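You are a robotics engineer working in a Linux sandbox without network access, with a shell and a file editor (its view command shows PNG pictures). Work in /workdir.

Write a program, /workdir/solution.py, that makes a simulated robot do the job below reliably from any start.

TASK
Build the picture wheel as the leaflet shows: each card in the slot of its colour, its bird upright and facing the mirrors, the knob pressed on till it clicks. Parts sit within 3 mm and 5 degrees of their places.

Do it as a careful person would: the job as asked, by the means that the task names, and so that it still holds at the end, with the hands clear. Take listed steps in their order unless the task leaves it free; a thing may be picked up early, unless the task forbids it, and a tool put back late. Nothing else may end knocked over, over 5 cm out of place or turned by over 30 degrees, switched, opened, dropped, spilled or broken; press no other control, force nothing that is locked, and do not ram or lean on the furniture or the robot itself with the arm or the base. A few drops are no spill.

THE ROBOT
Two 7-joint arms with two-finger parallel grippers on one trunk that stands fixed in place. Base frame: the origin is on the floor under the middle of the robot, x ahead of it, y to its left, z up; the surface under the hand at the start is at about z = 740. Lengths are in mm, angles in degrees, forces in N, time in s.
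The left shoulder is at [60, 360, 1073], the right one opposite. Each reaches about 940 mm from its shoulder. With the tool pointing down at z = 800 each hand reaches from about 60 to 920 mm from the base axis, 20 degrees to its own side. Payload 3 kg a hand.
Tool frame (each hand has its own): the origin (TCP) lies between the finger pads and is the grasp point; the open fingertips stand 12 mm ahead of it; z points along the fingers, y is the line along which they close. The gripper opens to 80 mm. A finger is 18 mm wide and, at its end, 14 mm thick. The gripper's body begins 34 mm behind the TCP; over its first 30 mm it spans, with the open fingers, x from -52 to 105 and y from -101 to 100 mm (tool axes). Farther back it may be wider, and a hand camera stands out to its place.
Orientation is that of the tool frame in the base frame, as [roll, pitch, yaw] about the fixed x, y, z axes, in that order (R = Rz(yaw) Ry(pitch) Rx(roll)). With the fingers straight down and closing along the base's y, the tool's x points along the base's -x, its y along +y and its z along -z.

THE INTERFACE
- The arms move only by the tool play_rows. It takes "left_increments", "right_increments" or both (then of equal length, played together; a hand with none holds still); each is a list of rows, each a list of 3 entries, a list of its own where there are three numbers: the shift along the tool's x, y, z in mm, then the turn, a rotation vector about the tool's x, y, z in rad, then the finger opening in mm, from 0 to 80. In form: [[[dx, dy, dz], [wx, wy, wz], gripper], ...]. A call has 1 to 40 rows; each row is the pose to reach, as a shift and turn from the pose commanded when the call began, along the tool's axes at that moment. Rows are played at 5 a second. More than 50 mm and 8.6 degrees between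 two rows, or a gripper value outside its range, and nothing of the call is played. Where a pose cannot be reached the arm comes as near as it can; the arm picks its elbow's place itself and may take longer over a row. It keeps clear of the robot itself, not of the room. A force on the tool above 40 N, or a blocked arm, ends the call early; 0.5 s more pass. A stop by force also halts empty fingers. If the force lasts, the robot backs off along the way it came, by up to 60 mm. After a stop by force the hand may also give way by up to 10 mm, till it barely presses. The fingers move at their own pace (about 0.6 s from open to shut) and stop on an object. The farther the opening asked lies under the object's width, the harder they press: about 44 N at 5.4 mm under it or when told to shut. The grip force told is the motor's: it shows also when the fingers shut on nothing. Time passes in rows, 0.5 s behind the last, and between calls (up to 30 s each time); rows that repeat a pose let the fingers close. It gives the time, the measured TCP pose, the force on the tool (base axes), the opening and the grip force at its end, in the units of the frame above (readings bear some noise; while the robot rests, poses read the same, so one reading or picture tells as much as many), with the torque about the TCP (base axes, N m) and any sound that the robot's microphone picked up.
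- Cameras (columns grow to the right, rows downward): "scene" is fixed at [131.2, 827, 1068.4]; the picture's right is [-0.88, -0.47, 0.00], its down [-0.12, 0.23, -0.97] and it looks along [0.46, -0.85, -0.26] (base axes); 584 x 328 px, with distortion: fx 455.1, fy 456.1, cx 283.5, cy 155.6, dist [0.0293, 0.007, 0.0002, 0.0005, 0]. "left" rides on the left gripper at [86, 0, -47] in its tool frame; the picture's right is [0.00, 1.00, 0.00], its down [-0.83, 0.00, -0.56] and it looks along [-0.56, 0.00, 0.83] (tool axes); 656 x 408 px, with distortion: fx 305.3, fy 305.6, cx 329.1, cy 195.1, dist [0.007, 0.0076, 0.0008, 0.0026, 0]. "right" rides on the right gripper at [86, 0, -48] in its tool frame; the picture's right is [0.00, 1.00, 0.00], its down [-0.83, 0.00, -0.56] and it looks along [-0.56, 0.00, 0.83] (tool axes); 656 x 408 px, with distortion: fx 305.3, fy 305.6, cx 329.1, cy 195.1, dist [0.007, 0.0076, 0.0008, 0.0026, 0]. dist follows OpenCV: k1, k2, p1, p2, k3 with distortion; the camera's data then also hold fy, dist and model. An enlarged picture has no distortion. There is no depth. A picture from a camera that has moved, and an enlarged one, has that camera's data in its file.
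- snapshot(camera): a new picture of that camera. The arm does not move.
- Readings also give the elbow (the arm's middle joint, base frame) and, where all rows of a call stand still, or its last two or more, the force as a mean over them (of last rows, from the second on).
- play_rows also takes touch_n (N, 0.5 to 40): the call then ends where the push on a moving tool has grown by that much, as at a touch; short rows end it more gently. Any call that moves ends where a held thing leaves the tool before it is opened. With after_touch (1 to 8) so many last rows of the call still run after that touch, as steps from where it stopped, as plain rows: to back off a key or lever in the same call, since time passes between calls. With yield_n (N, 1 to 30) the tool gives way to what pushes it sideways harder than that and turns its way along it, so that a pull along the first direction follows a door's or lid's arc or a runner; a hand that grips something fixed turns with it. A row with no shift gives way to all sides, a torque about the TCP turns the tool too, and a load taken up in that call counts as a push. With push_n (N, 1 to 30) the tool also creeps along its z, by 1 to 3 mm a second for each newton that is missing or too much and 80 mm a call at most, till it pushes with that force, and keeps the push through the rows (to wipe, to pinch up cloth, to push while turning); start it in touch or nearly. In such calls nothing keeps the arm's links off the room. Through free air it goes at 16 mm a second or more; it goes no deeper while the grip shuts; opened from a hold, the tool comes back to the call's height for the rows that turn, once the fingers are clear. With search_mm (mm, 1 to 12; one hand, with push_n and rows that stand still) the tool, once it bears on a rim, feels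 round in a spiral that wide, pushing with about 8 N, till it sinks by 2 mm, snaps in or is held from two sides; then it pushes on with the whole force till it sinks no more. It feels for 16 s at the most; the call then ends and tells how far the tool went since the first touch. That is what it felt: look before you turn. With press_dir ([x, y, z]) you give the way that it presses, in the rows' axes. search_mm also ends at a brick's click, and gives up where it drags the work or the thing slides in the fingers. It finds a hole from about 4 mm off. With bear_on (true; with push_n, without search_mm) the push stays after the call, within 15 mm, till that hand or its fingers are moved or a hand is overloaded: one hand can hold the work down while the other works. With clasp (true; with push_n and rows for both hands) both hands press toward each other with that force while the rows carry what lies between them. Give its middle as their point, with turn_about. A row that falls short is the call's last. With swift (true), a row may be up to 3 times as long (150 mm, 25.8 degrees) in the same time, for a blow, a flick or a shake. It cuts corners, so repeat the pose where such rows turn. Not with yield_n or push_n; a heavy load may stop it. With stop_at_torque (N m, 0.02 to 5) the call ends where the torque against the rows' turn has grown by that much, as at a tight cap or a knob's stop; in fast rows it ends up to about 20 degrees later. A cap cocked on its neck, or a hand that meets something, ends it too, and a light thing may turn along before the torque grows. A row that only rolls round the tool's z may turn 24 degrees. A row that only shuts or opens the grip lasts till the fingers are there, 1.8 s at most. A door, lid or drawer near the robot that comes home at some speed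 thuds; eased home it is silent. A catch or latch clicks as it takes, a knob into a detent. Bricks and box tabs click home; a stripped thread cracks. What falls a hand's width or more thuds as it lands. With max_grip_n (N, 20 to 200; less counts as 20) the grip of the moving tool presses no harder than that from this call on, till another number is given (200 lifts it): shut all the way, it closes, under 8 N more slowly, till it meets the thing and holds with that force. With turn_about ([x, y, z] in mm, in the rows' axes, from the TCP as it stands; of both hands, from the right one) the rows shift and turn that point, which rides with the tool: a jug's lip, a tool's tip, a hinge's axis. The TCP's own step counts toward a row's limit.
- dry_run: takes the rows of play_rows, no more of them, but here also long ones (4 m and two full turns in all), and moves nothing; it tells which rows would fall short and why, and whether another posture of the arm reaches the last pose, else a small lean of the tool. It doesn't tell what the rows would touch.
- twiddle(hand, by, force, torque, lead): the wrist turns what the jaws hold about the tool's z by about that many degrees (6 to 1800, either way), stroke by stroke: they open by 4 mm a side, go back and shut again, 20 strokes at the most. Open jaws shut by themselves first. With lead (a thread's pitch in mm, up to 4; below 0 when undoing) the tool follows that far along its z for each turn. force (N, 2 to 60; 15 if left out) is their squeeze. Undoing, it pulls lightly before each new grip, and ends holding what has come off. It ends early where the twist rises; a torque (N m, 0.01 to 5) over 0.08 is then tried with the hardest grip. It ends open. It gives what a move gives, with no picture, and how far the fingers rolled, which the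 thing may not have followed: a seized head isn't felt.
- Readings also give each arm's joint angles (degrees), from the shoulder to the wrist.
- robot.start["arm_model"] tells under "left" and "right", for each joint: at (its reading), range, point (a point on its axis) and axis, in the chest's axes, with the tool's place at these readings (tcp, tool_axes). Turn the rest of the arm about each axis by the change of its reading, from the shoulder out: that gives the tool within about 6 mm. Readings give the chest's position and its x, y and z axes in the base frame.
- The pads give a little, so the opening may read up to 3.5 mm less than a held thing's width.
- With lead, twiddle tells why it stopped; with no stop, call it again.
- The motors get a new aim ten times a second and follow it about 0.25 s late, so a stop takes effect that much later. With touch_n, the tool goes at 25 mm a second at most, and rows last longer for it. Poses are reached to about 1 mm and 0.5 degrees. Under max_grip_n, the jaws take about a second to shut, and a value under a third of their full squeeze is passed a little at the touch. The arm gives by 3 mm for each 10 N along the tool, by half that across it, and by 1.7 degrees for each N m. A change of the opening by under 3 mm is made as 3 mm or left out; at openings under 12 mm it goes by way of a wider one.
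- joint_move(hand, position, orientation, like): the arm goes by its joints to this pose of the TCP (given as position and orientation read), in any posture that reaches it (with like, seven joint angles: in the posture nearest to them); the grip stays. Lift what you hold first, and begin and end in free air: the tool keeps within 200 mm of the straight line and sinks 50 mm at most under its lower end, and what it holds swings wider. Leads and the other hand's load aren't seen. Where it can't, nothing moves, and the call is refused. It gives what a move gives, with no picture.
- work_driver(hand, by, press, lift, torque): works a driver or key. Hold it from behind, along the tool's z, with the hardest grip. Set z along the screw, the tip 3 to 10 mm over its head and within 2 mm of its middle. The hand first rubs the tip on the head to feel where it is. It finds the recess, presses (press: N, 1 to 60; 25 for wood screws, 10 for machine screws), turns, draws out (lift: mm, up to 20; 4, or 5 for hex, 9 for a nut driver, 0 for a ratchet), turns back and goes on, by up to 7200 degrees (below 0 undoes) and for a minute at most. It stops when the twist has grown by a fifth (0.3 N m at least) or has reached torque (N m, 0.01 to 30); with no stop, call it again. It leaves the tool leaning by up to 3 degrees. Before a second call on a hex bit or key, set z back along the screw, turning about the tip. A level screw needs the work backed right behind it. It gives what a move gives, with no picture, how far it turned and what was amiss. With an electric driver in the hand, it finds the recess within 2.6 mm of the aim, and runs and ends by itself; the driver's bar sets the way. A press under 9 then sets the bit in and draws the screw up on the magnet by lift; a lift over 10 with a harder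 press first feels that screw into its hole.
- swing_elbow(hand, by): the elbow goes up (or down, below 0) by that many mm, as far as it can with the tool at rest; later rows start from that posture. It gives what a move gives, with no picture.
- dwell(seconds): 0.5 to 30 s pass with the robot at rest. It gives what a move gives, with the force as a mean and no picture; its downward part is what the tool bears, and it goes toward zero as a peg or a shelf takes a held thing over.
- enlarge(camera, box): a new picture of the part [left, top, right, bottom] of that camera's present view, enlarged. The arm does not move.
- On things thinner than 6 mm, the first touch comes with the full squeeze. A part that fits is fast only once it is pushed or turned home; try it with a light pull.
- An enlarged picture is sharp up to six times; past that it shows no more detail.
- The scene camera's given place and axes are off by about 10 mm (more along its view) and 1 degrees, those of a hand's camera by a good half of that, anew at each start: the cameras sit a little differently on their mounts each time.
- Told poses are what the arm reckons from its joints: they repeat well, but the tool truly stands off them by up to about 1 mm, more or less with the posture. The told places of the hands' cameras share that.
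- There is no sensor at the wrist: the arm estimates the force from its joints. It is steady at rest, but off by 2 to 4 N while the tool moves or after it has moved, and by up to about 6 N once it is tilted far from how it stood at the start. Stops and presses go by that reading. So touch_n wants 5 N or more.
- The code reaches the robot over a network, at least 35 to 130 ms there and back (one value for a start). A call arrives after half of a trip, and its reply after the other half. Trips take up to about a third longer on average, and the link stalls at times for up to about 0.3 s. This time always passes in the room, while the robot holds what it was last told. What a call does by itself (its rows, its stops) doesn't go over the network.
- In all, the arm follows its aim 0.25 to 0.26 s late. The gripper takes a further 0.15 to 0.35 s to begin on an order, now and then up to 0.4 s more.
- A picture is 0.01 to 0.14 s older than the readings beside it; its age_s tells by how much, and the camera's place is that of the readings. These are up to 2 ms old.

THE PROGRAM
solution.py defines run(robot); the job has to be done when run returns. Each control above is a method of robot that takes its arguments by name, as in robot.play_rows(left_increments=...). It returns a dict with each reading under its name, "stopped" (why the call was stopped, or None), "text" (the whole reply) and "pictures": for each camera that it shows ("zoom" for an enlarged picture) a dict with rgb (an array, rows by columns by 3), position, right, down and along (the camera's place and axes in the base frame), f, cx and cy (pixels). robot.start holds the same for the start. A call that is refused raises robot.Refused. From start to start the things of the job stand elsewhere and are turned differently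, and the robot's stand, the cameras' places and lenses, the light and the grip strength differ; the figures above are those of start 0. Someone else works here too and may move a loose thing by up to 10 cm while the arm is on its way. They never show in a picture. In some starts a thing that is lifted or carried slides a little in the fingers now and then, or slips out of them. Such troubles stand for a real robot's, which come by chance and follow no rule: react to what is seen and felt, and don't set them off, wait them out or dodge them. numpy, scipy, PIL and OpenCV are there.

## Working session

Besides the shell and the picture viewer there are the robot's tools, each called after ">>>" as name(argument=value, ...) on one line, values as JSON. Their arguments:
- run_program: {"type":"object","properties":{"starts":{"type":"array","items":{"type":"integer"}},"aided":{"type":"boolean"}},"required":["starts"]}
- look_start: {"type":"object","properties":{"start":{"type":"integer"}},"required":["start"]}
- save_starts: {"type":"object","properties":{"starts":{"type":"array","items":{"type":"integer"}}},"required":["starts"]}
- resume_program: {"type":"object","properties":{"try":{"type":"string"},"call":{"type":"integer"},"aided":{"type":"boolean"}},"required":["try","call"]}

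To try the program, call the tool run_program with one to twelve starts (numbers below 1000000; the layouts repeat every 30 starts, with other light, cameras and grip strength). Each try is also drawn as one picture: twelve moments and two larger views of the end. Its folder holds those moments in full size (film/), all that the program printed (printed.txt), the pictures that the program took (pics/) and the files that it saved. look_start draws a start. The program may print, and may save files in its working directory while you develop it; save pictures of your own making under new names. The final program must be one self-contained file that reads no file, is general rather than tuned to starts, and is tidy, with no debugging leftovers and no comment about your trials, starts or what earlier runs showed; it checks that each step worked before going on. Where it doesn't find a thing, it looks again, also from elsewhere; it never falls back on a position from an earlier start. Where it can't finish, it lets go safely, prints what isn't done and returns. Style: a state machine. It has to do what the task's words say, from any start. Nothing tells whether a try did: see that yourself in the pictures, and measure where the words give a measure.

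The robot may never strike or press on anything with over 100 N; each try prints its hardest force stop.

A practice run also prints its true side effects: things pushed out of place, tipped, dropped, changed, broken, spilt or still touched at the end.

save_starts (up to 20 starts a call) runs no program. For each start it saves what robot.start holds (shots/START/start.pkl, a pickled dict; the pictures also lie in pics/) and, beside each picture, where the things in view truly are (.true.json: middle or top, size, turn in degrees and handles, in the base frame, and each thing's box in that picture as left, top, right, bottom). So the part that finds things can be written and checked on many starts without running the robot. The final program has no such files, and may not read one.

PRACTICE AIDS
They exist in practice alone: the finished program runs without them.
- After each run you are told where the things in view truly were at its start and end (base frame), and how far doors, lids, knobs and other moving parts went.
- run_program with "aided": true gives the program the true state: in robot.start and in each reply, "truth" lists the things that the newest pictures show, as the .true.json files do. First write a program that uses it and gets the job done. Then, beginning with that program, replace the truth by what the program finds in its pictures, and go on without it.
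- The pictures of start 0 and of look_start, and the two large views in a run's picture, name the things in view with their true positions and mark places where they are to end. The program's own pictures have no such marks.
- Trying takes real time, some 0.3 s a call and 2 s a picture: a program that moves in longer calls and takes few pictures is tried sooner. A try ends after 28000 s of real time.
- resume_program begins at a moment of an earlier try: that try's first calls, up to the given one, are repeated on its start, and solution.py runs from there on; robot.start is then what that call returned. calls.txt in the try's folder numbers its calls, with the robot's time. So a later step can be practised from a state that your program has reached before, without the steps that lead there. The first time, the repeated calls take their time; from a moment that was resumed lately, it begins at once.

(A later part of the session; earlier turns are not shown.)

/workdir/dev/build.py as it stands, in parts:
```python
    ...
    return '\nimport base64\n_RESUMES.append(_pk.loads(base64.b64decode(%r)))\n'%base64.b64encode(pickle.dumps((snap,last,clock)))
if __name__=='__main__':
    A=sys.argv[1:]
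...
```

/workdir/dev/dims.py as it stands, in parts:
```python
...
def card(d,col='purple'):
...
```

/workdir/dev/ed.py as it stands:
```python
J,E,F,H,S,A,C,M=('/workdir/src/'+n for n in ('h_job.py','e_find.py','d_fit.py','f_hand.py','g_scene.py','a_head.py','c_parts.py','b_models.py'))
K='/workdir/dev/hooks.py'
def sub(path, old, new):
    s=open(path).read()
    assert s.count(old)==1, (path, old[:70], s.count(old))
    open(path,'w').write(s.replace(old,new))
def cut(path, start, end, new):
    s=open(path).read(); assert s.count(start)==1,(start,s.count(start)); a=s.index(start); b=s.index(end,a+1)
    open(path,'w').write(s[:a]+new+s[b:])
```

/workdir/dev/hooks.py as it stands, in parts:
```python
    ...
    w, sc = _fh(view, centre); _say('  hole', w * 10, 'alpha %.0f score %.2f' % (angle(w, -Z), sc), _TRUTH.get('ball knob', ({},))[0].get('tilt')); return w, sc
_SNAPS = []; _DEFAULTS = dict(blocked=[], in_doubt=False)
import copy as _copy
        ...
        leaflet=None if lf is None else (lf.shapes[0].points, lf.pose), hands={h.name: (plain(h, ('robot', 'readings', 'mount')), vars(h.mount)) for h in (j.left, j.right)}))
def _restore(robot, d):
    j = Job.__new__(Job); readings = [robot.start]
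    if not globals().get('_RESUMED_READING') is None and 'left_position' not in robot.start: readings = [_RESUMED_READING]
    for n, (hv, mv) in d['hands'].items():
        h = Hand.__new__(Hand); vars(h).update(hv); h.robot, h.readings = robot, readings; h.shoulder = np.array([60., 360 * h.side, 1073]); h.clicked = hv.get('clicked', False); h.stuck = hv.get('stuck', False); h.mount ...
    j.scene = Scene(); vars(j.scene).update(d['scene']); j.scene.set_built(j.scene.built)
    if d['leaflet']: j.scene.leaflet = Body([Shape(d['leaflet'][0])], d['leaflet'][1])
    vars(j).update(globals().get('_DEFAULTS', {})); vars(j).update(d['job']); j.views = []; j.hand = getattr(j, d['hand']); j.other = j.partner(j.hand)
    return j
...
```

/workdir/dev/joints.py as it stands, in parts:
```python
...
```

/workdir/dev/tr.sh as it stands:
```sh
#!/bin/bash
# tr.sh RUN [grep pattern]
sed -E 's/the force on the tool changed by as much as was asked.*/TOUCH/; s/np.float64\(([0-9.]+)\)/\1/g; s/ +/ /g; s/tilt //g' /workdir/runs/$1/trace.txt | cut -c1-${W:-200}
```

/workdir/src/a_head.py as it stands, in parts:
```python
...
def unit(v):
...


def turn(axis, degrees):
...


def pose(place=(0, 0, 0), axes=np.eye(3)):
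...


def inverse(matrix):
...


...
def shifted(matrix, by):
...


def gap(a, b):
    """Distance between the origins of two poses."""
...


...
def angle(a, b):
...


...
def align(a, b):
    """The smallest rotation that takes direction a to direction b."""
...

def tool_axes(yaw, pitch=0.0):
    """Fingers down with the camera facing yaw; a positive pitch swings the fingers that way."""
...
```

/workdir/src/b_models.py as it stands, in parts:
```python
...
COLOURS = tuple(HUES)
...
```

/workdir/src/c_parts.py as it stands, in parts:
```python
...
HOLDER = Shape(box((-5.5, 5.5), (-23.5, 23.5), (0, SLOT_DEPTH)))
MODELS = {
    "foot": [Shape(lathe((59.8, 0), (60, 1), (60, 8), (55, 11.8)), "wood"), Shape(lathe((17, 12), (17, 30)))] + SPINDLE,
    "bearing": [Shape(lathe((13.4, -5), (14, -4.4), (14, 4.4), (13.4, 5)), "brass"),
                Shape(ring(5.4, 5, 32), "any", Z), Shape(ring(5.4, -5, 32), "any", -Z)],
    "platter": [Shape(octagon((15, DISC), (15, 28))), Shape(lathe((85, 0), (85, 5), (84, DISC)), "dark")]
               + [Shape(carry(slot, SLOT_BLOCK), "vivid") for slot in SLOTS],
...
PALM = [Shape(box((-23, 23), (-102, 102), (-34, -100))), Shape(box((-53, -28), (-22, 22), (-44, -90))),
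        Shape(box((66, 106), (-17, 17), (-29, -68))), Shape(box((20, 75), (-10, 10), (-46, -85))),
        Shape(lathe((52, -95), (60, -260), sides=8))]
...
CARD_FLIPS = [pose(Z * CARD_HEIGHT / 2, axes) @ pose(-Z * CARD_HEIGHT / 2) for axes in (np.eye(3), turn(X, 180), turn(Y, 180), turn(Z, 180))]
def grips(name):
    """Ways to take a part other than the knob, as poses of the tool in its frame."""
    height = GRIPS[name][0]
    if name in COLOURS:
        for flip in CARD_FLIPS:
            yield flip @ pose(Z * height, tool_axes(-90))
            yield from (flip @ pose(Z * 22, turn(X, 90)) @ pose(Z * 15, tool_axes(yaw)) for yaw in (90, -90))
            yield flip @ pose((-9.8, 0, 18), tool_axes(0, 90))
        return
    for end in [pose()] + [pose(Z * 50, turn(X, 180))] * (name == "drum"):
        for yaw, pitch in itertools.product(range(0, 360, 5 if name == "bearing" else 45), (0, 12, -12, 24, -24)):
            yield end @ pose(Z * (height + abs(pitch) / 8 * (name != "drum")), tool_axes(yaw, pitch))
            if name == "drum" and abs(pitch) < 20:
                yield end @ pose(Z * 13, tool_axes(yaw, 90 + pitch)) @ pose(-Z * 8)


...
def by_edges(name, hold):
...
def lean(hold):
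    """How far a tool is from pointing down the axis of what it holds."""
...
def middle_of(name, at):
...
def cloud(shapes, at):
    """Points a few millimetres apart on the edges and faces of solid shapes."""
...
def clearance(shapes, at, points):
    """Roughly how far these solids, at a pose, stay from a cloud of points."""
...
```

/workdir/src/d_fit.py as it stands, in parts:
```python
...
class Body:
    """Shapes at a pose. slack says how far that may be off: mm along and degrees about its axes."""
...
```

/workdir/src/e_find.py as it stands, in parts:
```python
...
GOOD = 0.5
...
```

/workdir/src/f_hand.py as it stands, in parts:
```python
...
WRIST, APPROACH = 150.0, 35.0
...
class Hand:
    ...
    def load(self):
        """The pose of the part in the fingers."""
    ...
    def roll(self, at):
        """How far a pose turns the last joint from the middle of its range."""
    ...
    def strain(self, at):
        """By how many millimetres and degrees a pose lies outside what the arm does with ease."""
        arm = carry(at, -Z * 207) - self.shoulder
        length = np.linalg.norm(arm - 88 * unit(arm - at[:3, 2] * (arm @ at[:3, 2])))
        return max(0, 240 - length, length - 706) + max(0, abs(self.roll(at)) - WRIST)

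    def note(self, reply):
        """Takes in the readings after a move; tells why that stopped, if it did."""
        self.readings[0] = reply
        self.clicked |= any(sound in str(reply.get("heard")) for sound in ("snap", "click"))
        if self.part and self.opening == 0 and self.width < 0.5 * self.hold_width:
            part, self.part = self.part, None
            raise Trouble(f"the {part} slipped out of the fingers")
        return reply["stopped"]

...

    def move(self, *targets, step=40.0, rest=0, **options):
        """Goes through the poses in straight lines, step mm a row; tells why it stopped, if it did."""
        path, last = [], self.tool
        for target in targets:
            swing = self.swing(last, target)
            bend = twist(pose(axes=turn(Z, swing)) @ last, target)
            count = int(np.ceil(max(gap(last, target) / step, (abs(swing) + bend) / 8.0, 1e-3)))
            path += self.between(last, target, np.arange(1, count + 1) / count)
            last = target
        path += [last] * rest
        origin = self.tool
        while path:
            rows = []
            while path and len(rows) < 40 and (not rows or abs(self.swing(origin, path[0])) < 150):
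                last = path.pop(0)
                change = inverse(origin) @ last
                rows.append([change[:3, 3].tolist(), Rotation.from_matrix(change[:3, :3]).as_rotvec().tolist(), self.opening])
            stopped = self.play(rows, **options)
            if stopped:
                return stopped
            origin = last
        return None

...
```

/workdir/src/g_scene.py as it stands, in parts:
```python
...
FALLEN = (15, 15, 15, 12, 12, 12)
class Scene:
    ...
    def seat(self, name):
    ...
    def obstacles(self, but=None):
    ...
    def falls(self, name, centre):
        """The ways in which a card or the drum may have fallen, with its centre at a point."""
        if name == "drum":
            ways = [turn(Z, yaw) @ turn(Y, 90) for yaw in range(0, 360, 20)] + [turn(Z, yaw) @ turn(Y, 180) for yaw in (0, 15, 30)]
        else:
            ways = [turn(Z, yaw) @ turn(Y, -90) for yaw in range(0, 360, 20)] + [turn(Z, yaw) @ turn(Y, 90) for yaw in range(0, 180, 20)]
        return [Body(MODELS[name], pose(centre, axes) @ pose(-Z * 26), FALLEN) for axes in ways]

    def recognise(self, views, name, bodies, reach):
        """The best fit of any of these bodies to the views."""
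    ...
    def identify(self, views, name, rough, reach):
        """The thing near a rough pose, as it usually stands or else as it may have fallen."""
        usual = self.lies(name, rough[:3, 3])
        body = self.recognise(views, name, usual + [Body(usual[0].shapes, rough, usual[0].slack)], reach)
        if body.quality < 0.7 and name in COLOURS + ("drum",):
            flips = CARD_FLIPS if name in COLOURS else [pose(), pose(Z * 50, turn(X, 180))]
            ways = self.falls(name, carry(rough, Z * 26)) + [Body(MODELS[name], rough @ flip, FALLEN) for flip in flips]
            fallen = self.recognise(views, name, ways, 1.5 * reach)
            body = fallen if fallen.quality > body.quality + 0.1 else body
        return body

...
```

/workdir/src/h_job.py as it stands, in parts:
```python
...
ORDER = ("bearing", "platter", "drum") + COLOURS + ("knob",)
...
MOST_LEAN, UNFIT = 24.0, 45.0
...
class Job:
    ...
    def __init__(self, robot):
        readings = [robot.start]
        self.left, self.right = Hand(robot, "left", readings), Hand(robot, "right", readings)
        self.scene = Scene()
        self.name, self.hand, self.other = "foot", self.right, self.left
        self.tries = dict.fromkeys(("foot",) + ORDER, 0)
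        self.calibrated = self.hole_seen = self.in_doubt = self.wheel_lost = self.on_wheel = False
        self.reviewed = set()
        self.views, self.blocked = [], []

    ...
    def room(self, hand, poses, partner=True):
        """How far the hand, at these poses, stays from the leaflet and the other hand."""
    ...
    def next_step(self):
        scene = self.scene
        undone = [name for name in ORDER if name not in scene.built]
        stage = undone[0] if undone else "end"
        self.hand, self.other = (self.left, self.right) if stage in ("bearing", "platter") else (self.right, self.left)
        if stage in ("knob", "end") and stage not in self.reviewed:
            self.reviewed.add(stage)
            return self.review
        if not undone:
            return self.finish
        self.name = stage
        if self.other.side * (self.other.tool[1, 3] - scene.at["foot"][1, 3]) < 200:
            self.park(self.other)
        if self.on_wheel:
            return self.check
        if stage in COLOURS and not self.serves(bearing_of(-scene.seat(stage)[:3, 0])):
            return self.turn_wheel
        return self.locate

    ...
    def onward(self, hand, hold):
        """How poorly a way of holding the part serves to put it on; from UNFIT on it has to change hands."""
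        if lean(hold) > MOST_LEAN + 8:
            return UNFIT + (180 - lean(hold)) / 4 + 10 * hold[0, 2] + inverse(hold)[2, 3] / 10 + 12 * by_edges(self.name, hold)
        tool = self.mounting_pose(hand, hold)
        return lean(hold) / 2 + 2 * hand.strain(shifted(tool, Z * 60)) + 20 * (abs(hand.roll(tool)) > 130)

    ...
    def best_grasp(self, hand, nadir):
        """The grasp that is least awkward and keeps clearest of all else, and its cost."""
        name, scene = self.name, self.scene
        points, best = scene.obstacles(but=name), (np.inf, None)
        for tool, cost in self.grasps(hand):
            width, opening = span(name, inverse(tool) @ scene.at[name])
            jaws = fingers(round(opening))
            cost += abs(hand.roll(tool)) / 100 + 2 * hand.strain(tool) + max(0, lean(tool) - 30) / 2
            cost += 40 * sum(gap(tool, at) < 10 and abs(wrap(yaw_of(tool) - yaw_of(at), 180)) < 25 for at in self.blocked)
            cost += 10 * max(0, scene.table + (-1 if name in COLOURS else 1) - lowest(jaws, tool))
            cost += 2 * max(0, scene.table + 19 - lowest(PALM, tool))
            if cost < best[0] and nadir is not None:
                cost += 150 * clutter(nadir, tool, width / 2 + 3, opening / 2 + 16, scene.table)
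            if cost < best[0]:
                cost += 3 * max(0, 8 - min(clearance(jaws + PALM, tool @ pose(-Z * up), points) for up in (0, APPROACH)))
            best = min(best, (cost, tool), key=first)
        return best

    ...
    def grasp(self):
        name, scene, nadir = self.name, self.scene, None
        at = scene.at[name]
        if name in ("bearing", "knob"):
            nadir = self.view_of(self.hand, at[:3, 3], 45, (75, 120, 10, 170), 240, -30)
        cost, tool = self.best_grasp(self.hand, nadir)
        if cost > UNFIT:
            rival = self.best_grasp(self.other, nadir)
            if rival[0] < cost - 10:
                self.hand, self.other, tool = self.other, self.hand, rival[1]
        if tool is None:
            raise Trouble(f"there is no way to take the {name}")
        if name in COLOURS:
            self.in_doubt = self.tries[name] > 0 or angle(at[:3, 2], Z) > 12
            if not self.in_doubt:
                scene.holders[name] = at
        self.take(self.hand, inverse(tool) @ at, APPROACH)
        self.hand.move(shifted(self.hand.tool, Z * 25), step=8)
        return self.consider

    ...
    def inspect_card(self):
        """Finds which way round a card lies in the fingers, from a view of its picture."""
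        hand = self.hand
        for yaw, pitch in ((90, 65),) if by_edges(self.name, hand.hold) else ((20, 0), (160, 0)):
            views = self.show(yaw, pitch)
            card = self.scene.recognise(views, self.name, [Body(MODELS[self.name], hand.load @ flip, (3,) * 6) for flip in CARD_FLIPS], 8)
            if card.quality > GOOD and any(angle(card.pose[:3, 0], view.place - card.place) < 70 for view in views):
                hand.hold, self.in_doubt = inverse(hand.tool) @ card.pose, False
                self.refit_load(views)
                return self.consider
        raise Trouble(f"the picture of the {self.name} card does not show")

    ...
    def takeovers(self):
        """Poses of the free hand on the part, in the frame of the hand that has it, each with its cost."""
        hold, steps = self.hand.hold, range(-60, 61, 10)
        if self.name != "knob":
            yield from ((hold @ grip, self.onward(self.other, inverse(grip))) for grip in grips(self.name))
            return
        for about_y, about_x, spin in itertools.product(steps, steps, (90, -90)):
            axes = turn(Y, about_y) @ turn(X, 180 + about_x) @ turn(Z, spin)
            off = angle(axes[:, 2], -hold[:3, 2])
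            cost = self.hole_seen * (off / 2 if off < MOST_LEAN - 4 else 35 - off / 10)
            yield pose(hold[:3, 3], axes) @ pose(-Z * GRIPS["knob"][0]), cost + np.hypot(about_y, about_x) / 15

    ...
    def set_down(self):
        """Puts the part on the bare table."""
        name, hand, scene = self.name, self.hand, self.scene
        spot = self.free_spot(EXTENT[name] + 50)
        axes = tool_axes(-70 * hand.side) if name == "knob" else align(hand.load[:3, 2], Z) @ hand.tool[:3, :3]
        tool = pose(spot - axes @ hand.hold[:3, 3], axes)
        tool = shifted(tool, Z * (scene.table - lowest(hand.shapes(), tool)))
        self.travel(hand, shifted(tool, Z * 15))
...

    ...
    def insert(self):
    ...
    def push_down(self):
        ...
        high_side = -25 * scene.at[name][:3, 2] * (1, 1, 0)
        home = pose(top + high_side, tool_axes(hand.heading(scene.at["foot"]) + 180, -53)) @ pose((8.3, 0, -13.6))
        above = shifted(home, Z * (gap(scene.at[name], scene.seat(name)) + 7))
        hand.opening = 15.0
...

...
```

```bash
cd /workdir && cat > tmp/e11.py <<'EOF'
import sys; sys.path.insert(0,'/workdir/dev')
from ed import *
cut(H,'''        length = np.linalg.norm(arm - 88''','''    def note(self, reply):''','''        arm -= 88 * unit(arm - at[:3, 2] * (arm @ at[:3, 2]))
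        length = np.linalg.norm(arm)
        dip = 12 + np.degrees(np.arccos(np.clip((length ** 2 + 393 ** 2 - 327 ** 2) / (2 * length * 393), -1, 1)))
        bent_back = 90 - angle(at[:3, 2], turn(np.cross(Z, arm), dip - 90) @ arm)
        return max(0, 240 - length, length - 706) + max(0, abs(self.roll(at)) - WRIST) + max(0, bent_back - 27)

''')
cut(J,'''        home = pose(top + high_side''','''        above = shifted(home''','''        homes = [pose(top + high_side, tool_axes(yaw, -53)) @ pose((8.3, 0, -13.6)) for yaw in range(0, 360, 15)]
        points = scene.obstacles(but=name)
        home = min(homes, key=lambda at: hand.strain(at) + hand.strain(at @ pose(-Z * 60)) + abs(hand.roll(at)) / 50
                   + max(0, 15 - clearance(PALM, at, points)) + max(0, 30 - self.room(hand, [at @ pose(-Z * 60)], False)))
''')
EOF
python tmp/e11.py; for s in 23 25; do W=170 dev/tr.sh 030_start$s | grep -v elbow| sed -n '/INJECTED drop of \(red\|orange\)/,$p' | head -22; done; grep -h -A1 INJECTED runs/030_*/trace.txt | grep -v "^--" | paste - - | cut -c1-200
```

```text
 INJECTED drop of red at [404.5 116.2 918.8]
 LANDED ([401.0, 149.0, 741.0], 90, -10.0)
 TROUBLE the red slipped out of the fingers #204 q [0.89]
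[recover red] #204 t=329
[check red] #206 t=331
 at seat red q 0.11 off [-0.8 0.7 0.6] lean 5.8 yaw 0.1 ERR [ 5.8 -30.8 70.6] 6/90 dyaw -12.1
 TROUBLE the red is not on the wheel #212 q [0.1]
[recover red] #212 t=341
[locate red] #212 t=341
 measure red False [461.1 79.6 808.9] q 0.15
 measure red False [ 547.1 -278.5 747. ] q 0.09
 measure red True [406.7 186. 740.4] ERR [ 1. 11.4 -0.4] 90/90 dyaw 175.8 q 0.89
[grasp red] #236 t=374
 grasp at right [403.5 168.4 750.3] yaw -100 lean 0 cost 111
 grasp at left [403.5 168.4 750.3] yaw -100 lean 0 cost 94
 #243 left [404.5, 166.2, 752.2] F [0.3, -2.1, -0.3] w 53.6 stopped in row 9 (left hand): TOUCH
 lower left 0.8 F [0.3, -2.1, -0.3]
 took left 39.2 [0.4, -2.1, -0.3] [24.7, 22.0, 2.6, 153.4, -7.9, 4.8, -65.4]
[inspect_card red] #245 t=391
 TROUBLE the picture of the red card does not show #249 q [0.16]
[recover red] #249 t=399
[inspect_card red] #249 t=399
 INJECTED drop of orange at [477. 122.5 920.7]
 LANDED ([494.0, 155.0, 741.0], 90, -48.0)
 TROUBLE the orange slipped out of the fingers #210 q [0.68]
[recover orange] #210 t=342
[check orange] #212 t=344
 at seat orange q 0.18 off [-1.3 3.6 10.9] lean 5.3 yaw 1.6 ERR [-16. -37.1 81.3] 5/90 dyaw -17.3
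 TROUBLE the orange is not on the wheel #217 q [0.18]
[recover orange] #217 t=350
[locate orange] #217 t=350
 measure orange False [ 453.6 -220.5 722.3] q 0.25
 measure orange False [ 488.1 -216.6 747.5] q 0.47
 measure orange True [476. 136.1 741.8] ERR [ 1.4 -1.7 0.7] 90/90 dyaw 154.7 q 0.99
[grasp orange] #235 t=380
 grasp at right [501.5 158.6 751.4] yaw -138 lean 0 cost 115
 grasp at left [501.5 158.6 751.4] yaw -138 lean 0 cost 114
 lower left 1.5 F [-1.6, -0.7, 3.6]
 took right 39.0 [0.7, -0.9, 3.5] [31.4, 52.5, 20.6, 91.8, -25.5, 40.5, -157.4]
[inspect_card orange] #243 t=395
 TROUBLE the picture of the orange card does not show #246 q [0.96]
[recover orange] #246 t=402
[inspect_card orange] #246 t=402
 TROUBLE the picture of the orange card does not show #249 q [1.0]
  INJECTED drop of purple at [550.   -5.2 919.6]	  LANDED ([571.0, -53.0, 747.0], 81, -154.0)
  INJECTED drop of drum at [626.9 -63.6 917.9]	  LANDED ([787.0, -165.0, 774.0], 90, 80.0)
  INJECTED drop of drum at [488.6 -53.7 922.8]	  LANDED ([480.0, -10.0, 774.0], 90, -146.0)
  INJECTED drop of red at [404.5 116.2 918.8]	  LANDED ([401.0, 149.0, 741.0], 90, -10.0)
  INJECTED drop of drum at [ 583.5 -122.9  919.5]	  LANDED ([710.0, -181.0, 773.0], 151, -113.0)
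  INJECTED drop of teal at [ 427.4 -348.9  820. ]	  LANDED ([430.0, -350.0, 774.0], 1, -88.0)
  INJECTED drop of drum at [486.  -17.9 918.6]	  LANDED ([489.0, 5.0, 771.0], 0, -154.0)
  INJECTED drop of orange at [477.  122.5 920.7]	  LANDED ([494.0, 155.0, 741.0], 90, -48.0)
  INJECTED drop of blue at [460.4 107.1 920.5]	  LANDED ([460.0, 106.0, 812.0], 0, -19.0)
  INJECTED drop of orange at [504.  -16.3 918. ]	  LANDED ([466.0, -55.0, 741.0], 90, -50.0)
  INJECTED drop of green at [ 358.2 -131.1  818.8]	  LANDED ([359.0, -132.0, 774.0], 0, -94.0)
```

```bash
cd /workdir && python dev/replay.py runs/030_start25 235 246 own | tail -5; cp tmp/a.png tmp/b.png; python dev/replay.py runs/030_start23 236 249 own | tail -3; python -c "
import cv2,numpy as np
a,b=cv2.imread('tmp/b.png'),cv2.imread('tmp/a.png'); print(a.shape,b.shape)
f=lambda m:np.hstack([m[:326],m[326:652,:525]])
cv2.imwrite('tmp/a.png',cv2.resize(np.vstack([f(a),f(b)]),None,fx=.8,fy=.8,interpolation=cv2.INTER_AREA))"
```

```text
  measure orange False [ 453.6 -220.5  722.3]  q 0.25
  measure orange False [ 488.1 -216.6  747.5]  q 0.47
  measure orange True [476.  136.1 741.8] ERR [ 1.4 -1.7  0.7] tilt 90/90 dyaw 154.7 q 0.99
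[inspect_card orange] #243 t=0
  TROUBLE the picture of the orange card does not show #246 q [0.96]
  measure red True [406.7 186.  740.4] ERR [ 1.  11.4 -0.4] tilt 90/90 dyaw 175.8 q 0.89
[inspect_card red] #245 t=0
  TROUBLE the picture of the red card does not show #249 q [0.16]
(653, 1574, 3) (653, 1574, 3)
```

View /workdir/tmp/a.png

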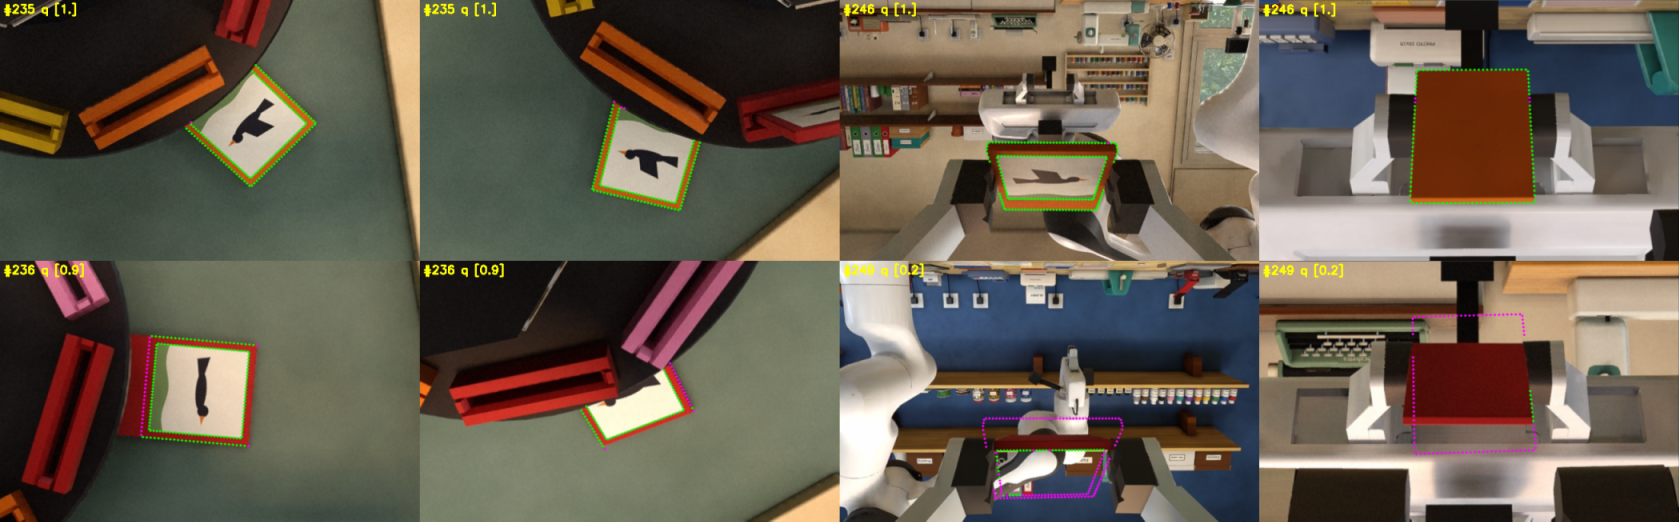

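```bash
cd /workdir && W=210 dev/tr.sh 030_start0 | grep -v elbow| sed -n '/INJECTED drop of purple/,$p' | head -24; W=210 dev/tr.sh 030_start23 | tail -12;  python dev/joints.py 030_start0 292 304 right
```

```text
 INJECTED drop of purple at [550. -5.2 919.6]
 LANDED ([571.0, -53.0, 747.0], 81, -154.0)
 TROUBLE the purple slipped out of the fingers #294 q [0.94]
[recover purple] #294 t=459
[check purple] #296 t=461
 at seat purple q 0.11 off [-0.7 -0.8 1.3] lean 4.5 yaw -0.0 ERR [ 25.1 142.9 66. ] 4/81 dyaw 87.9
 TROUBLE the purple is not on the wheel #299 q [0.14]
[recover purple] #299 t=464
[locate purple] #299 t=464
 measure purple True [558.7 -28.4 742.6] ERR [-1. 1.5 -0.5] 81/81 dyaw -24.0 q 0.90
[grasp purple] #305 t=474
 grasp at right [566.5 -42.7 755. ] yaw -64 lean 10 cost 147
 grasp at left [566.5 -42.7 755. ] yaw -64 lean 10 cost 146
 #306 right [566.0, -36.5, 824.6] F [-1.5, -0.6, 2.0] w 53.5 stopped in row 22 (right hand): the force on the tool passed its limit at 82 N (the readings are from after the stop); the commanded pose is now the 
 TROUBLE the right hand did not get where it should #306 q [0.9]
[recover purple] #306 t=480
[locate purple] #306 t=480
 measure purple True [558.8 -28.7 742.6] ERR [-0.9 1.2 -0.4] 81/81 dyaw -23.7 q 0.91
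[grasp purple] #310 t=486
 grasp at right [566.6 -43.1 755. ] yaw -64 lean 10 cost 147
 grasp at left [566.6 -43.1 755. ] yaw -64 lean 10 cost 146
 #311 right [566.4, -37.1, 824.8] F [-0.4, 0.9, -0.1] w 53.5 stopped in row 22 (right hand): the force on the tool passed its limit at 73 N (the readings are from after the stop); the commanded pose is now the 
 TROUBLE the right hand did not get where it should #311 q [0.91]
[recover purple] #311 t=492
[set_down red] #261 t=403
 #264 left [361.2, 385.1, 1034.2] F [1.6, 0.7, -0.6] w 39.2 left hand out of reach, approached as far as the arm can: row 7 (row 7: joint 2, 4 at its end (1 is at the shoulder); short by 24.0 mm and 7.0 degrees
 #265 left [361.8, 385.3, 1034.1] F [0.5, 0.4, -1.3] w 39.2 left hand out of reach, approached as far as the arm can: row 1 (row 1: joint 2, 4 at its end (1 is at the shoulder); short by 25.0 mm and 7.0 degrees
 TROUBLE the left hand did not get where it should #265 q [0.16]
 TROUBLE the left hand did not get where it should #265 q [0.16]
[give_up red] #265 t=412
[set_down red] #265 t=412
 elbow left [-70.2, -79.1, 55.1, 158.2, 53.7, 91.8, -52.1] -> [-4.7, -44.2, -0.1, 163.5, -0.1, 60.4, -4.3]
 #270 left [366.1, 391.7, 1032.5] F [2.6, 1.0, -1.7] w 39.2 left hand out of reach, approached as far as the arm can: row 7 (row 7: joint 2, 4 at its end (1 is at the shoulder); short by 18.0 mm and 5.0 degrees
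 #271 left [366.7, 392.6, 1032.4] F [1.0, 0.8, -2.5] w 39.2 left hand out of reach, approached as far as the arm can: row 1 (row 1: joint 2, 4 at its end (1 is at the shoulder); short by 28.0 mm and 8.0 degrees
 TROUBLE the left hand did not get where it should #271 q [0.16]
 TROUBLE the left hand did not get where it should #271 q [0.16]
292 [550.  -5. 920.] yaw 107 lean 1 [ 46.  21. -10. 115.   4.  45. -74.] [ 201. -236. 1340.]
293 [550.  -6. 920.] yaw 107 lean 0 [ 46.  21. -10. 115.   4.  45. -74.] [ 201. -236. 1340.]
295 [550.  -6. 920.] yaw 107 lean 0 [ 46.  21. -10. 115.   4.  45. -74.] [ 201. -236. 1340.]
296 [550.  -6. 955.] yaw 107 lean 0 [ 46.  17. -10. 114.   3.  49. -73.] [ 191. -247. 1350.]
297 [558.  28. 960.] yaw 69 lean 5 [ 49.  20. -12. 111.  10.  46. -38.] [ 194. -234. 1343.]
300 [ 628. -339. 1086.] yaw 90 lean 12 [ 29.   4. -24. 113. -12.  65. -80.] [ 159. -343. 1384.]
302 [524. -37. 899.] yaw 355 lean 3 [ 53.  19. -19. 122.  12.  44.  31.] [ 188. -236. 1347.]
304 [537. -86. 898.] yaw 55 lean 3 [ 45.  16. -15. 125.   4.  42. -28.] [ 192. -259. 1354.]
```

```bash
cd /workdir && python dev/joints.py 030_start23 260 272 left; python - <<'EOF'
import pickle
L=pickle.load(open('runs/030_start23/rec.pkl','rb'))
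for i in range(262,267): print(i,L[i][0],{k:(len(v),[round(x) for x in v[-1][0]]) if 'incr' in k else v for k,v in L[i][1].items()})
EOF
grep -h "grasp at" runs/030_*/trace.txt | awk '{print $NF}' | sort -n | uniq -c | tr '\n' ' '
```

```text
262 [ 286.  276. 1087.] yaw 0 lean 12 [-14. -57.  25. 156.  20.  91.  -4.] [-149.  270. 1307.]
264 [ 361.  385. 1034.] yaw 0 lean 25 [-61. -99.  55. 174.  76.  88. -54.] [ -34.   47. 1073.]
265 [ 362.  385. 1034.] yaw 0 lean 25 [-62. -98.  55. 174.  76.  87. -54.] [ -33.   47. 1074.]
266 [ 361.  386. 1034.] yaw 0 lean 0 [-70. -79.  55. 158.  54.  92. -52.] [  22.   54. 1179.]
267 [ 362.  385. 1034.] yaw 0 lean 0 [ -5. -44.  -0. 164.  -0.  60.  -4.] [-100.  347. 1357.]
268 [ 286.  277. 1087.] yaw 360 lean 12 [  5. -52.  10. 157.  10.  87.   9.] [-140.  363. 1331.]
270 [ 366.  392. 1032.] yaw 360 lean 27 [-64. -99.  56. 174.  79.  88. -56.] [ -20.   44. 1072.]
271 [ 367.  393. 1032.] yaw 360 lean 27 [-64. -98.  56. 174.  79.  88. -57.] [ -19.   43. 1073.]
262 play_rows {'left_increments': (24, [-42, -92, -224])}
263 enlarge {'camera': 'left', 'box': [0, 0, 656, 408]}
264 play_rows {'left_increments': (18, [-128, 260, 205])}
265 play_rows {'left_increments': (9, [67, 153, 160])}
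266 play_rows {'left_increments': (5, [0, 0, 0])}
     66 0       1 1       1 2       1 8       1 35       1 45       1 56       1 57       1 74       1 75       2 77       2 79       1 81       1 90       2 91       1 94       1 111       1 114       1 115       2 126       2 145       3 146       5 147       1 208 
```

```bash
cd /workdir && cat > tmp/e12.py <<'EOF'
import sys; sys.path.insert(0,'/workdir/dev')
from ed import *
sub(C,'''            yield flip @ pose((-9.8, 0, 18), tool_axes(0, 90))
''','''            for (y, z, spin), pitch in itertools.product(((0, 18, 0), (0, 26, 90), (0, 26, -90), (0, 18, 180)), (0, 14, -14, -28, -42)):
                tips = pose((2.0, y, z), turn(X, spin) @ tool_axes(0, 90 + pitch))
                yield flip @ tips @ pose((-7 * np.sign(pitch), 0, -11.8))
''')
sub(J,'''                cost += 3 * max(0, 8 - min(clearance(jaws + PALM, tool @ pose(-Z * up), points) for up in (0, APPROACH)))
''','''                room = min(clearance(jaws + PALM, tool @ pose(-Z * up), points) for up in (0, APPROACH))
                cost += 3 * max(0, 8 - room) if room > -1 else np.inf
''')
EOF
python tmp/e12.py; cat dev/layouts.py | head -20; cat > tmp/mc.py <<'EOF'
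import sys,pickle,glob,time; sys.path.insert(0,'/workdir/dev')
import build
G={'__name__':'x'}; exec(build.s,G); globals().update({k:v for k,v in G.items() if not k.startswith('__')})
rng=np.random.default_rng(1); snaps=[]
for f in sorted(glob.glob('runs/02[45]*/snaps.pkl')):
    S=pickle.load(open(f,'rb')); st=pickle.load(open(f.replace('snaps','rec'),'rb'))[0][2]
    snaps+=[(st,s[2]) for s in S if s[1]=='grasp' and s[2]['job']['name'] in COLOURS]
def cases(n):
    for _ in range(n):
        st,s=snaps[rng.integers(len(snaps))]
        class R: start=st; clock=0
        import copy
        j=G['_restore'](R,copy.deepcopy(s)); sc=j.scene; name=j.name; sc.holders[name]=sc.at[name]
        a,b=sc.at[name][:3,3],sc.seat(name)[:3,3]; u=rng.uniform(0,1.2); p=a+min(u,1)*(b-a)+rng.normal(0,25,3)
        f=sc.at['foot'][:3,3]; d=(p-f)*(1,1,0); r=np.linalg.norm(d)
        if r<92: p=f+unit(d)*rng.uniform(88,135)
        near=min(np.linalg.norm((p-h[:3,3])[:2]) for h in [*sc.holders.values(),*[sc.at[c] for c in COLOURS if c in sc.at]])
        p[2]=sc.table+1.5+8*(near<70)
        at=pose(p,turn(Z,rng.uniform(0,360))@turn(Y,rng.choice([90,-90])))@pose(-Z*26)
        for _ in range(12):
            if clearance(MODELS[name],at,sc.obstacles(but=name))>0 and clearance([HOLDER],sc.holders[name],cloud(MODELS[name],at))>0: break
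            at=shifted(at,Z*1.5)
        sc.at[name]=at
        yield j,'board' if near<70 else 'wheel' if np.linalg.norm((p-f)[:2])<150 else 'open'
if __name__=='__main__':
    T={}; t=time.time()
    for j,kind in cases(120):
        c,tool=min(j.best_grasp(j.right,None),j.best_grasp(j.left,None),key=first)
        T.setdefault(kind,[]).append((c,lean(tool) if tool is not None else -1))
    for k,v in T.items():
        v=np.array(v); print(k,len(v),'free',np.isfinite(v[:,0]).sum(),'lean',np.histogram(v[:,1],[-.5,5,20,35,50])[0],np.sort(v[:,0])[::5].round())
    print(time.time()-t)
EOF
python tmp/mc.py
```

```text
import json,pickle,glob
for s in range(30):
    T={}
    for c in ['scene','left','right']:
        for t in json.load(open(f'shots/{s}/pics/000_{c}.true.json'))['things']:
            T.setdefault(t['name'],t)
    st=pickle.load(open(f'shots/{s}/start.pkl','rb'))
    print(s,'L',st['left_position'],'R',st['right_position'],'scene',st['pictures']['scene']['position'], len(T))
    for n,t in T.items():
        if 'bird card' in n and 'board' not in n: continue
        print('    ',n,t['centre'],t['size'],t['yaw'],t['tilt'],t['foot_top_z'])
    print('    ',[(n.split()[0],t['centre'][:2],t['yaw'],t['tilt']) for n,t in T.items() if 'bird card' in n and 'board' not in n])
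wheel 69 free 47 lean [ 8 23 11  5] [ 73.  80.  91.  94.  97. 101. 107. 113. 119. 137.  inf  inf  inf  inf]
board 51 free 38 lean [21 12  5  0] [ 69.  72.  78.  84.  87.  89.  97. 107.  inf  inf  inf]
82.26654648780823
```

```bash
cd /workdir && cat > tmp/e13.py <<'EOF'
import sys; sys.path.insert(0,'/workdir/dev')
from ed import *
sub(S,'''        body = self.recognise(views, name, usual + [Body(usual[0].shapes, rough, usual[0].slack)], reach)
        if body.quality < 0.7 and name in COLOURS + ("drum",):
''','''        may_fall = name in COLOURS + ("drum",)
        if not may_fall or angle(rough[:3, 2], Z) < 20:
            usual.append(Body(usual[0].shapes, rough, usual[0].slack))
        body = self.recognise(views, name, usual, reach)
        if may_fall and body.quality < 0.7:
''')
sub(S,'''            ways = [turn(Z, yaw) @ turn(Y, -90) for yaw in range(0, 360, 20)] + [turn(Z, yaw) @ turn(Y, 90) for yaw in range(0, 180, 20)]
''','''            ways = [turn(Z, yaw) @ turn(Y, tilt) for yaw in range(0, 360, 20) for tilt in (-90, -55, 55, 90) if tilt < 90 or yaw < 180]
''')
sub(J,'''            card = self.scene.recognise(views, self.name, [Body(MODELS[self.name], hand.load @ flip, (3,) * 6) for flip in CARD_FLIPS], 8)
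            if card.quality > GOOD and any(angle(card.pose[:3, 0], view.place - card.place) < 70 for view in views):
''','''            card = self.scene.recognise(views, self.name, [Body(MODELS[self.name], hand.load @ flip, FALLEN) for flip in CARD_FLIPS], 14)
            if card.quality > GOOD and any(angle(card.pose[:3, 0], view.place - middle_of(self.name, card.pose)) < 76 for view in views):
''')
sub(J,'''        axes = tool_axes(-70 * hand.side) if name == "knob" else align(hand.load[:3, 2], Z) @ hand.tool[:3, :3]
''','''        axes = align(hand.load[:3, 2], Z) @ hand.tool[:3, :3] if lean(hand.hold) < MOST_LEAN + 8 else tool_axes(-70 * hand.side)
''')
sub(J,'''        undone = [name for name in ORDER if name not in scene.built]
        stage''','''        undone = [name for name in self.order if name not in scene.built]
        stage''')
sub(J,'''        self.tries = dict.fromkeys(("foot",) + ORDER, 0)
''','''        self.order, self.tries = list(ORDER), dict.fromkeys(("foot",) + ORDER, 0)
''')
sub(J,'''        if tool is None:
            raise''','''        if tool is None:
            if name in COLOURS:  # there may be room once the other cards have left their holders
                self.order.remove(name)
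                self.order.insert(-1, name)
            raise''')
sub(K,"_DEFAULTS = dict(blocked=[], in_doubt=False)","_DEFAULTS = dict(blocked=[], in_doubt=False, order=list(ORDER))")
sub(H,'''    def move(self, *targets, step=40.0, rest=0, **options):
        """Goes through the poses in straight lines, step mm a row; tells why it stopped, if it did."""
''','''    def move(self, *targets, step=40.0, rest=0, **options):
        """Goes through the poses in straight lines, step mm a row and gently down; tells why it stopped, if it did."""
''')
sub(H,'''            count = int(np.ceil(max(gap(last, target) / step, (abs(swing) + bend) / 8.0, 1e-3)))
''','''            drop = (last - target)[2, 3] * (target is targets[-1])
            count = int(np.ceil(max(gap(last, target) / step, drop / 15.0, (abs(swing) + bend) / 8.0, 1e-3)))
''')
EOF
python tmp/e13.py; python dev/build.py; python tmp/t_meet.py | grep -v "s$" | grep -v meeting | awk '/grip|drum/{printf "\n"; next}{printf "%s/%s/%s  ",$1,$3,$(NF-2)}' | sort | uniq -c | sort -rn | head -60; python dev/replay.py runs/030_start23 236 | tail -2
```

```text
1923 lines
     32 right/90/82  left/104/68  right/0/0  
      4 right/90/82  left/90/71  right/0/0  
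      4 right/90/82  left/76/75  right/104/70  left/90/71  
      2 right/90/93  left/180/46  right/0/0  
      2 right/90/91  left/90/82  right/104/68  left/0/0  
      2 right/90/80  left/180/46  right/0/0  
      2 right/90/73  left/76/75  right/104/70  left/90/71  
      2 right/90/71  left/0/0  
      2 right/76/96  left/180/46  right/0/0  
      2 right/76/94  left/132/80  right/132/78  left/0/0  
      2 right/76/76  left/90/82  right/104/68  left/0/0  
      2 right/76/75  left/104/70  right/90/71  left/0/0  
      2 right/62/81  left/76/75  right/104/70  left/90/71  
      2 right/62/79  left/104/70  right/90/71  left/0/0  
      2 right/48/86  left/180/46  right/0/0  
      2 right/48/85  left/104/70  right/90/71  left/0/0  
      2 right/180/46  left/0/0  
      2 right/132/80  left/132/78  right/0/0  
      2 right/132/78  left/0/0  
      2 right/118/85  left/132/78  right/0/0  
      2 right/118/83  left/132/80  right/132/78  left/0/0  
      2 right/104/89  left/132/78  right/0/0  
      2 right/104/88  left/90/82  right/104/68  left/0/0  
      2 right/104/70  left/90/71  right/0/0  
      2 right/104/68  left/0/0  
      2 right/0/0  
      1 right/90/81  left/180/45  right/0/0  
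      1 right/90/80  left/90/60  right/0/57  left/180/46  
      1 right/90/80  left/90/60  right/0/0  
      1 right/90/60  left/90/60  right/0/57  left/180/46  
      1 right/90/60  left/90/60  right/0/0  
      1 right/90/60  left/0/52  right/180/46  left/0/0  
      1 right/90/60  left/0/0  
      1 right/90/59  left/0/0  
      1 right/180/45  left/0/0  
      1 right/0/57  left/180/46  right/0/0  
      1 
[locate red] #212 t=0
  measure red True [455.7  82.4 758.4] ERR [ 46.3 -71.   41.6] tilt 21/90 dyaw 122.8 q 0.78
```

```bash
cd /workdir && cat > tmp/e14.py <<'EOF'
import sys; sys.path.insert(0,'/workdir/dev')
from ed import *
cut(C,'''            for (y, z, spin), pitch in''','''        return
''','''            for (z, spin), pitch in itertools.product(((18, 0), (18, 180), (26, 90)), (0, 14, -14, -28, -42)):
                tips = pose((2, 0, z), turn(X, spin) @ tool_axes(0, 90 + pitch))
                yield flip @ tips @ pose((-7 * np.sign(pitch), 0, -11.8))
''')
sub(J,'''            yield from ((hold @ grip, self.onward(self.other, inverse(grip))) for grip in grips(self.name))
''','''            yield from ((hold @ grip, self.onward(self.other, inverse(grip))) for grip in grips(self.name)
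                        if not by_edges(self.name, inverse(grip)))
''')
sub(J," + 12 * by_edges(self.name, hold)","")
EOF
python tmp/e14.py; python dev/build.py; python tmp/t_meet.py | grep -v "s$" | grep -v meeting | awk '/grip|drum/{printf "\n"; next}{printf "%s/%s/%s  ",$1,$3,$(NF-2)}' | sort | uniq -c | sort -rn | head -60 | cut -c5- | paste - - ; python dev/replay.py runs/030_start23 216 | tail -2
```

```text
1924 lines
 20 right/90/70  the/cannot/be  	  3 right/90/59  left/0/0  
  2 right/90/81  left/180/46  right/0/0  	  2 right/90/80  left/180/46  right/0/0  
  2 right/90/79  the/cannot/be  	  2 right/90/61  the/cannot/be  
  2 right/76/84  left/180/46  right/0/0  	  2 right/76/82  the/cannot/be  
  2 right/76/64  the/cannot/be  	  2 right/76/63  the/cannot/be  
  2 right/62/69  the/cannot/be  	  2 right/62/67  the/cannot/be  
  2 right/48/74  left/180/46  right/0/0  	  2 right/48/73  the/cannot/be  
  2 right/180/46  left/0/0  	  2 right/132/68  the/cannot/be  
  2 right/132/66  left/0/0  	  2 right/118/73  the/cannot/be  
  2 right/118/71  the/cannot/be  	  2 right/104/77  the/cannot/be  
  2 right/104/76  the/cannot/be  	  2 right/104/58  the/cannot/be  
  2 right/104/56  left/0/0  	  2 right/0/0  
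  1 right/90/81  left/180/45  right/0/0  	  1 right/90/80  left/90/60  right/0/57  left/180/46  
  1 right/90/80  left/90/60  right/0/0  	  1 right/90/60  left/90/60  right/0/57  left/180/46  
  1 right/90/60  left/90/60  right/0/0  	  1 right/90/60  left/0/52  right/180/46  left/0/0  
  1 right/90/60  left/0/0  	  1 right/180/45  left/0/0  
  1 right/0/57  left/180/46  right/0/0  	  1 
[locate red] #212 t=0
  measure red True [455.7  82.4 758.4] ERR [ 46.3 -71.   41.6] tilt 21/90 dyaw 122.8 q 0.78
```

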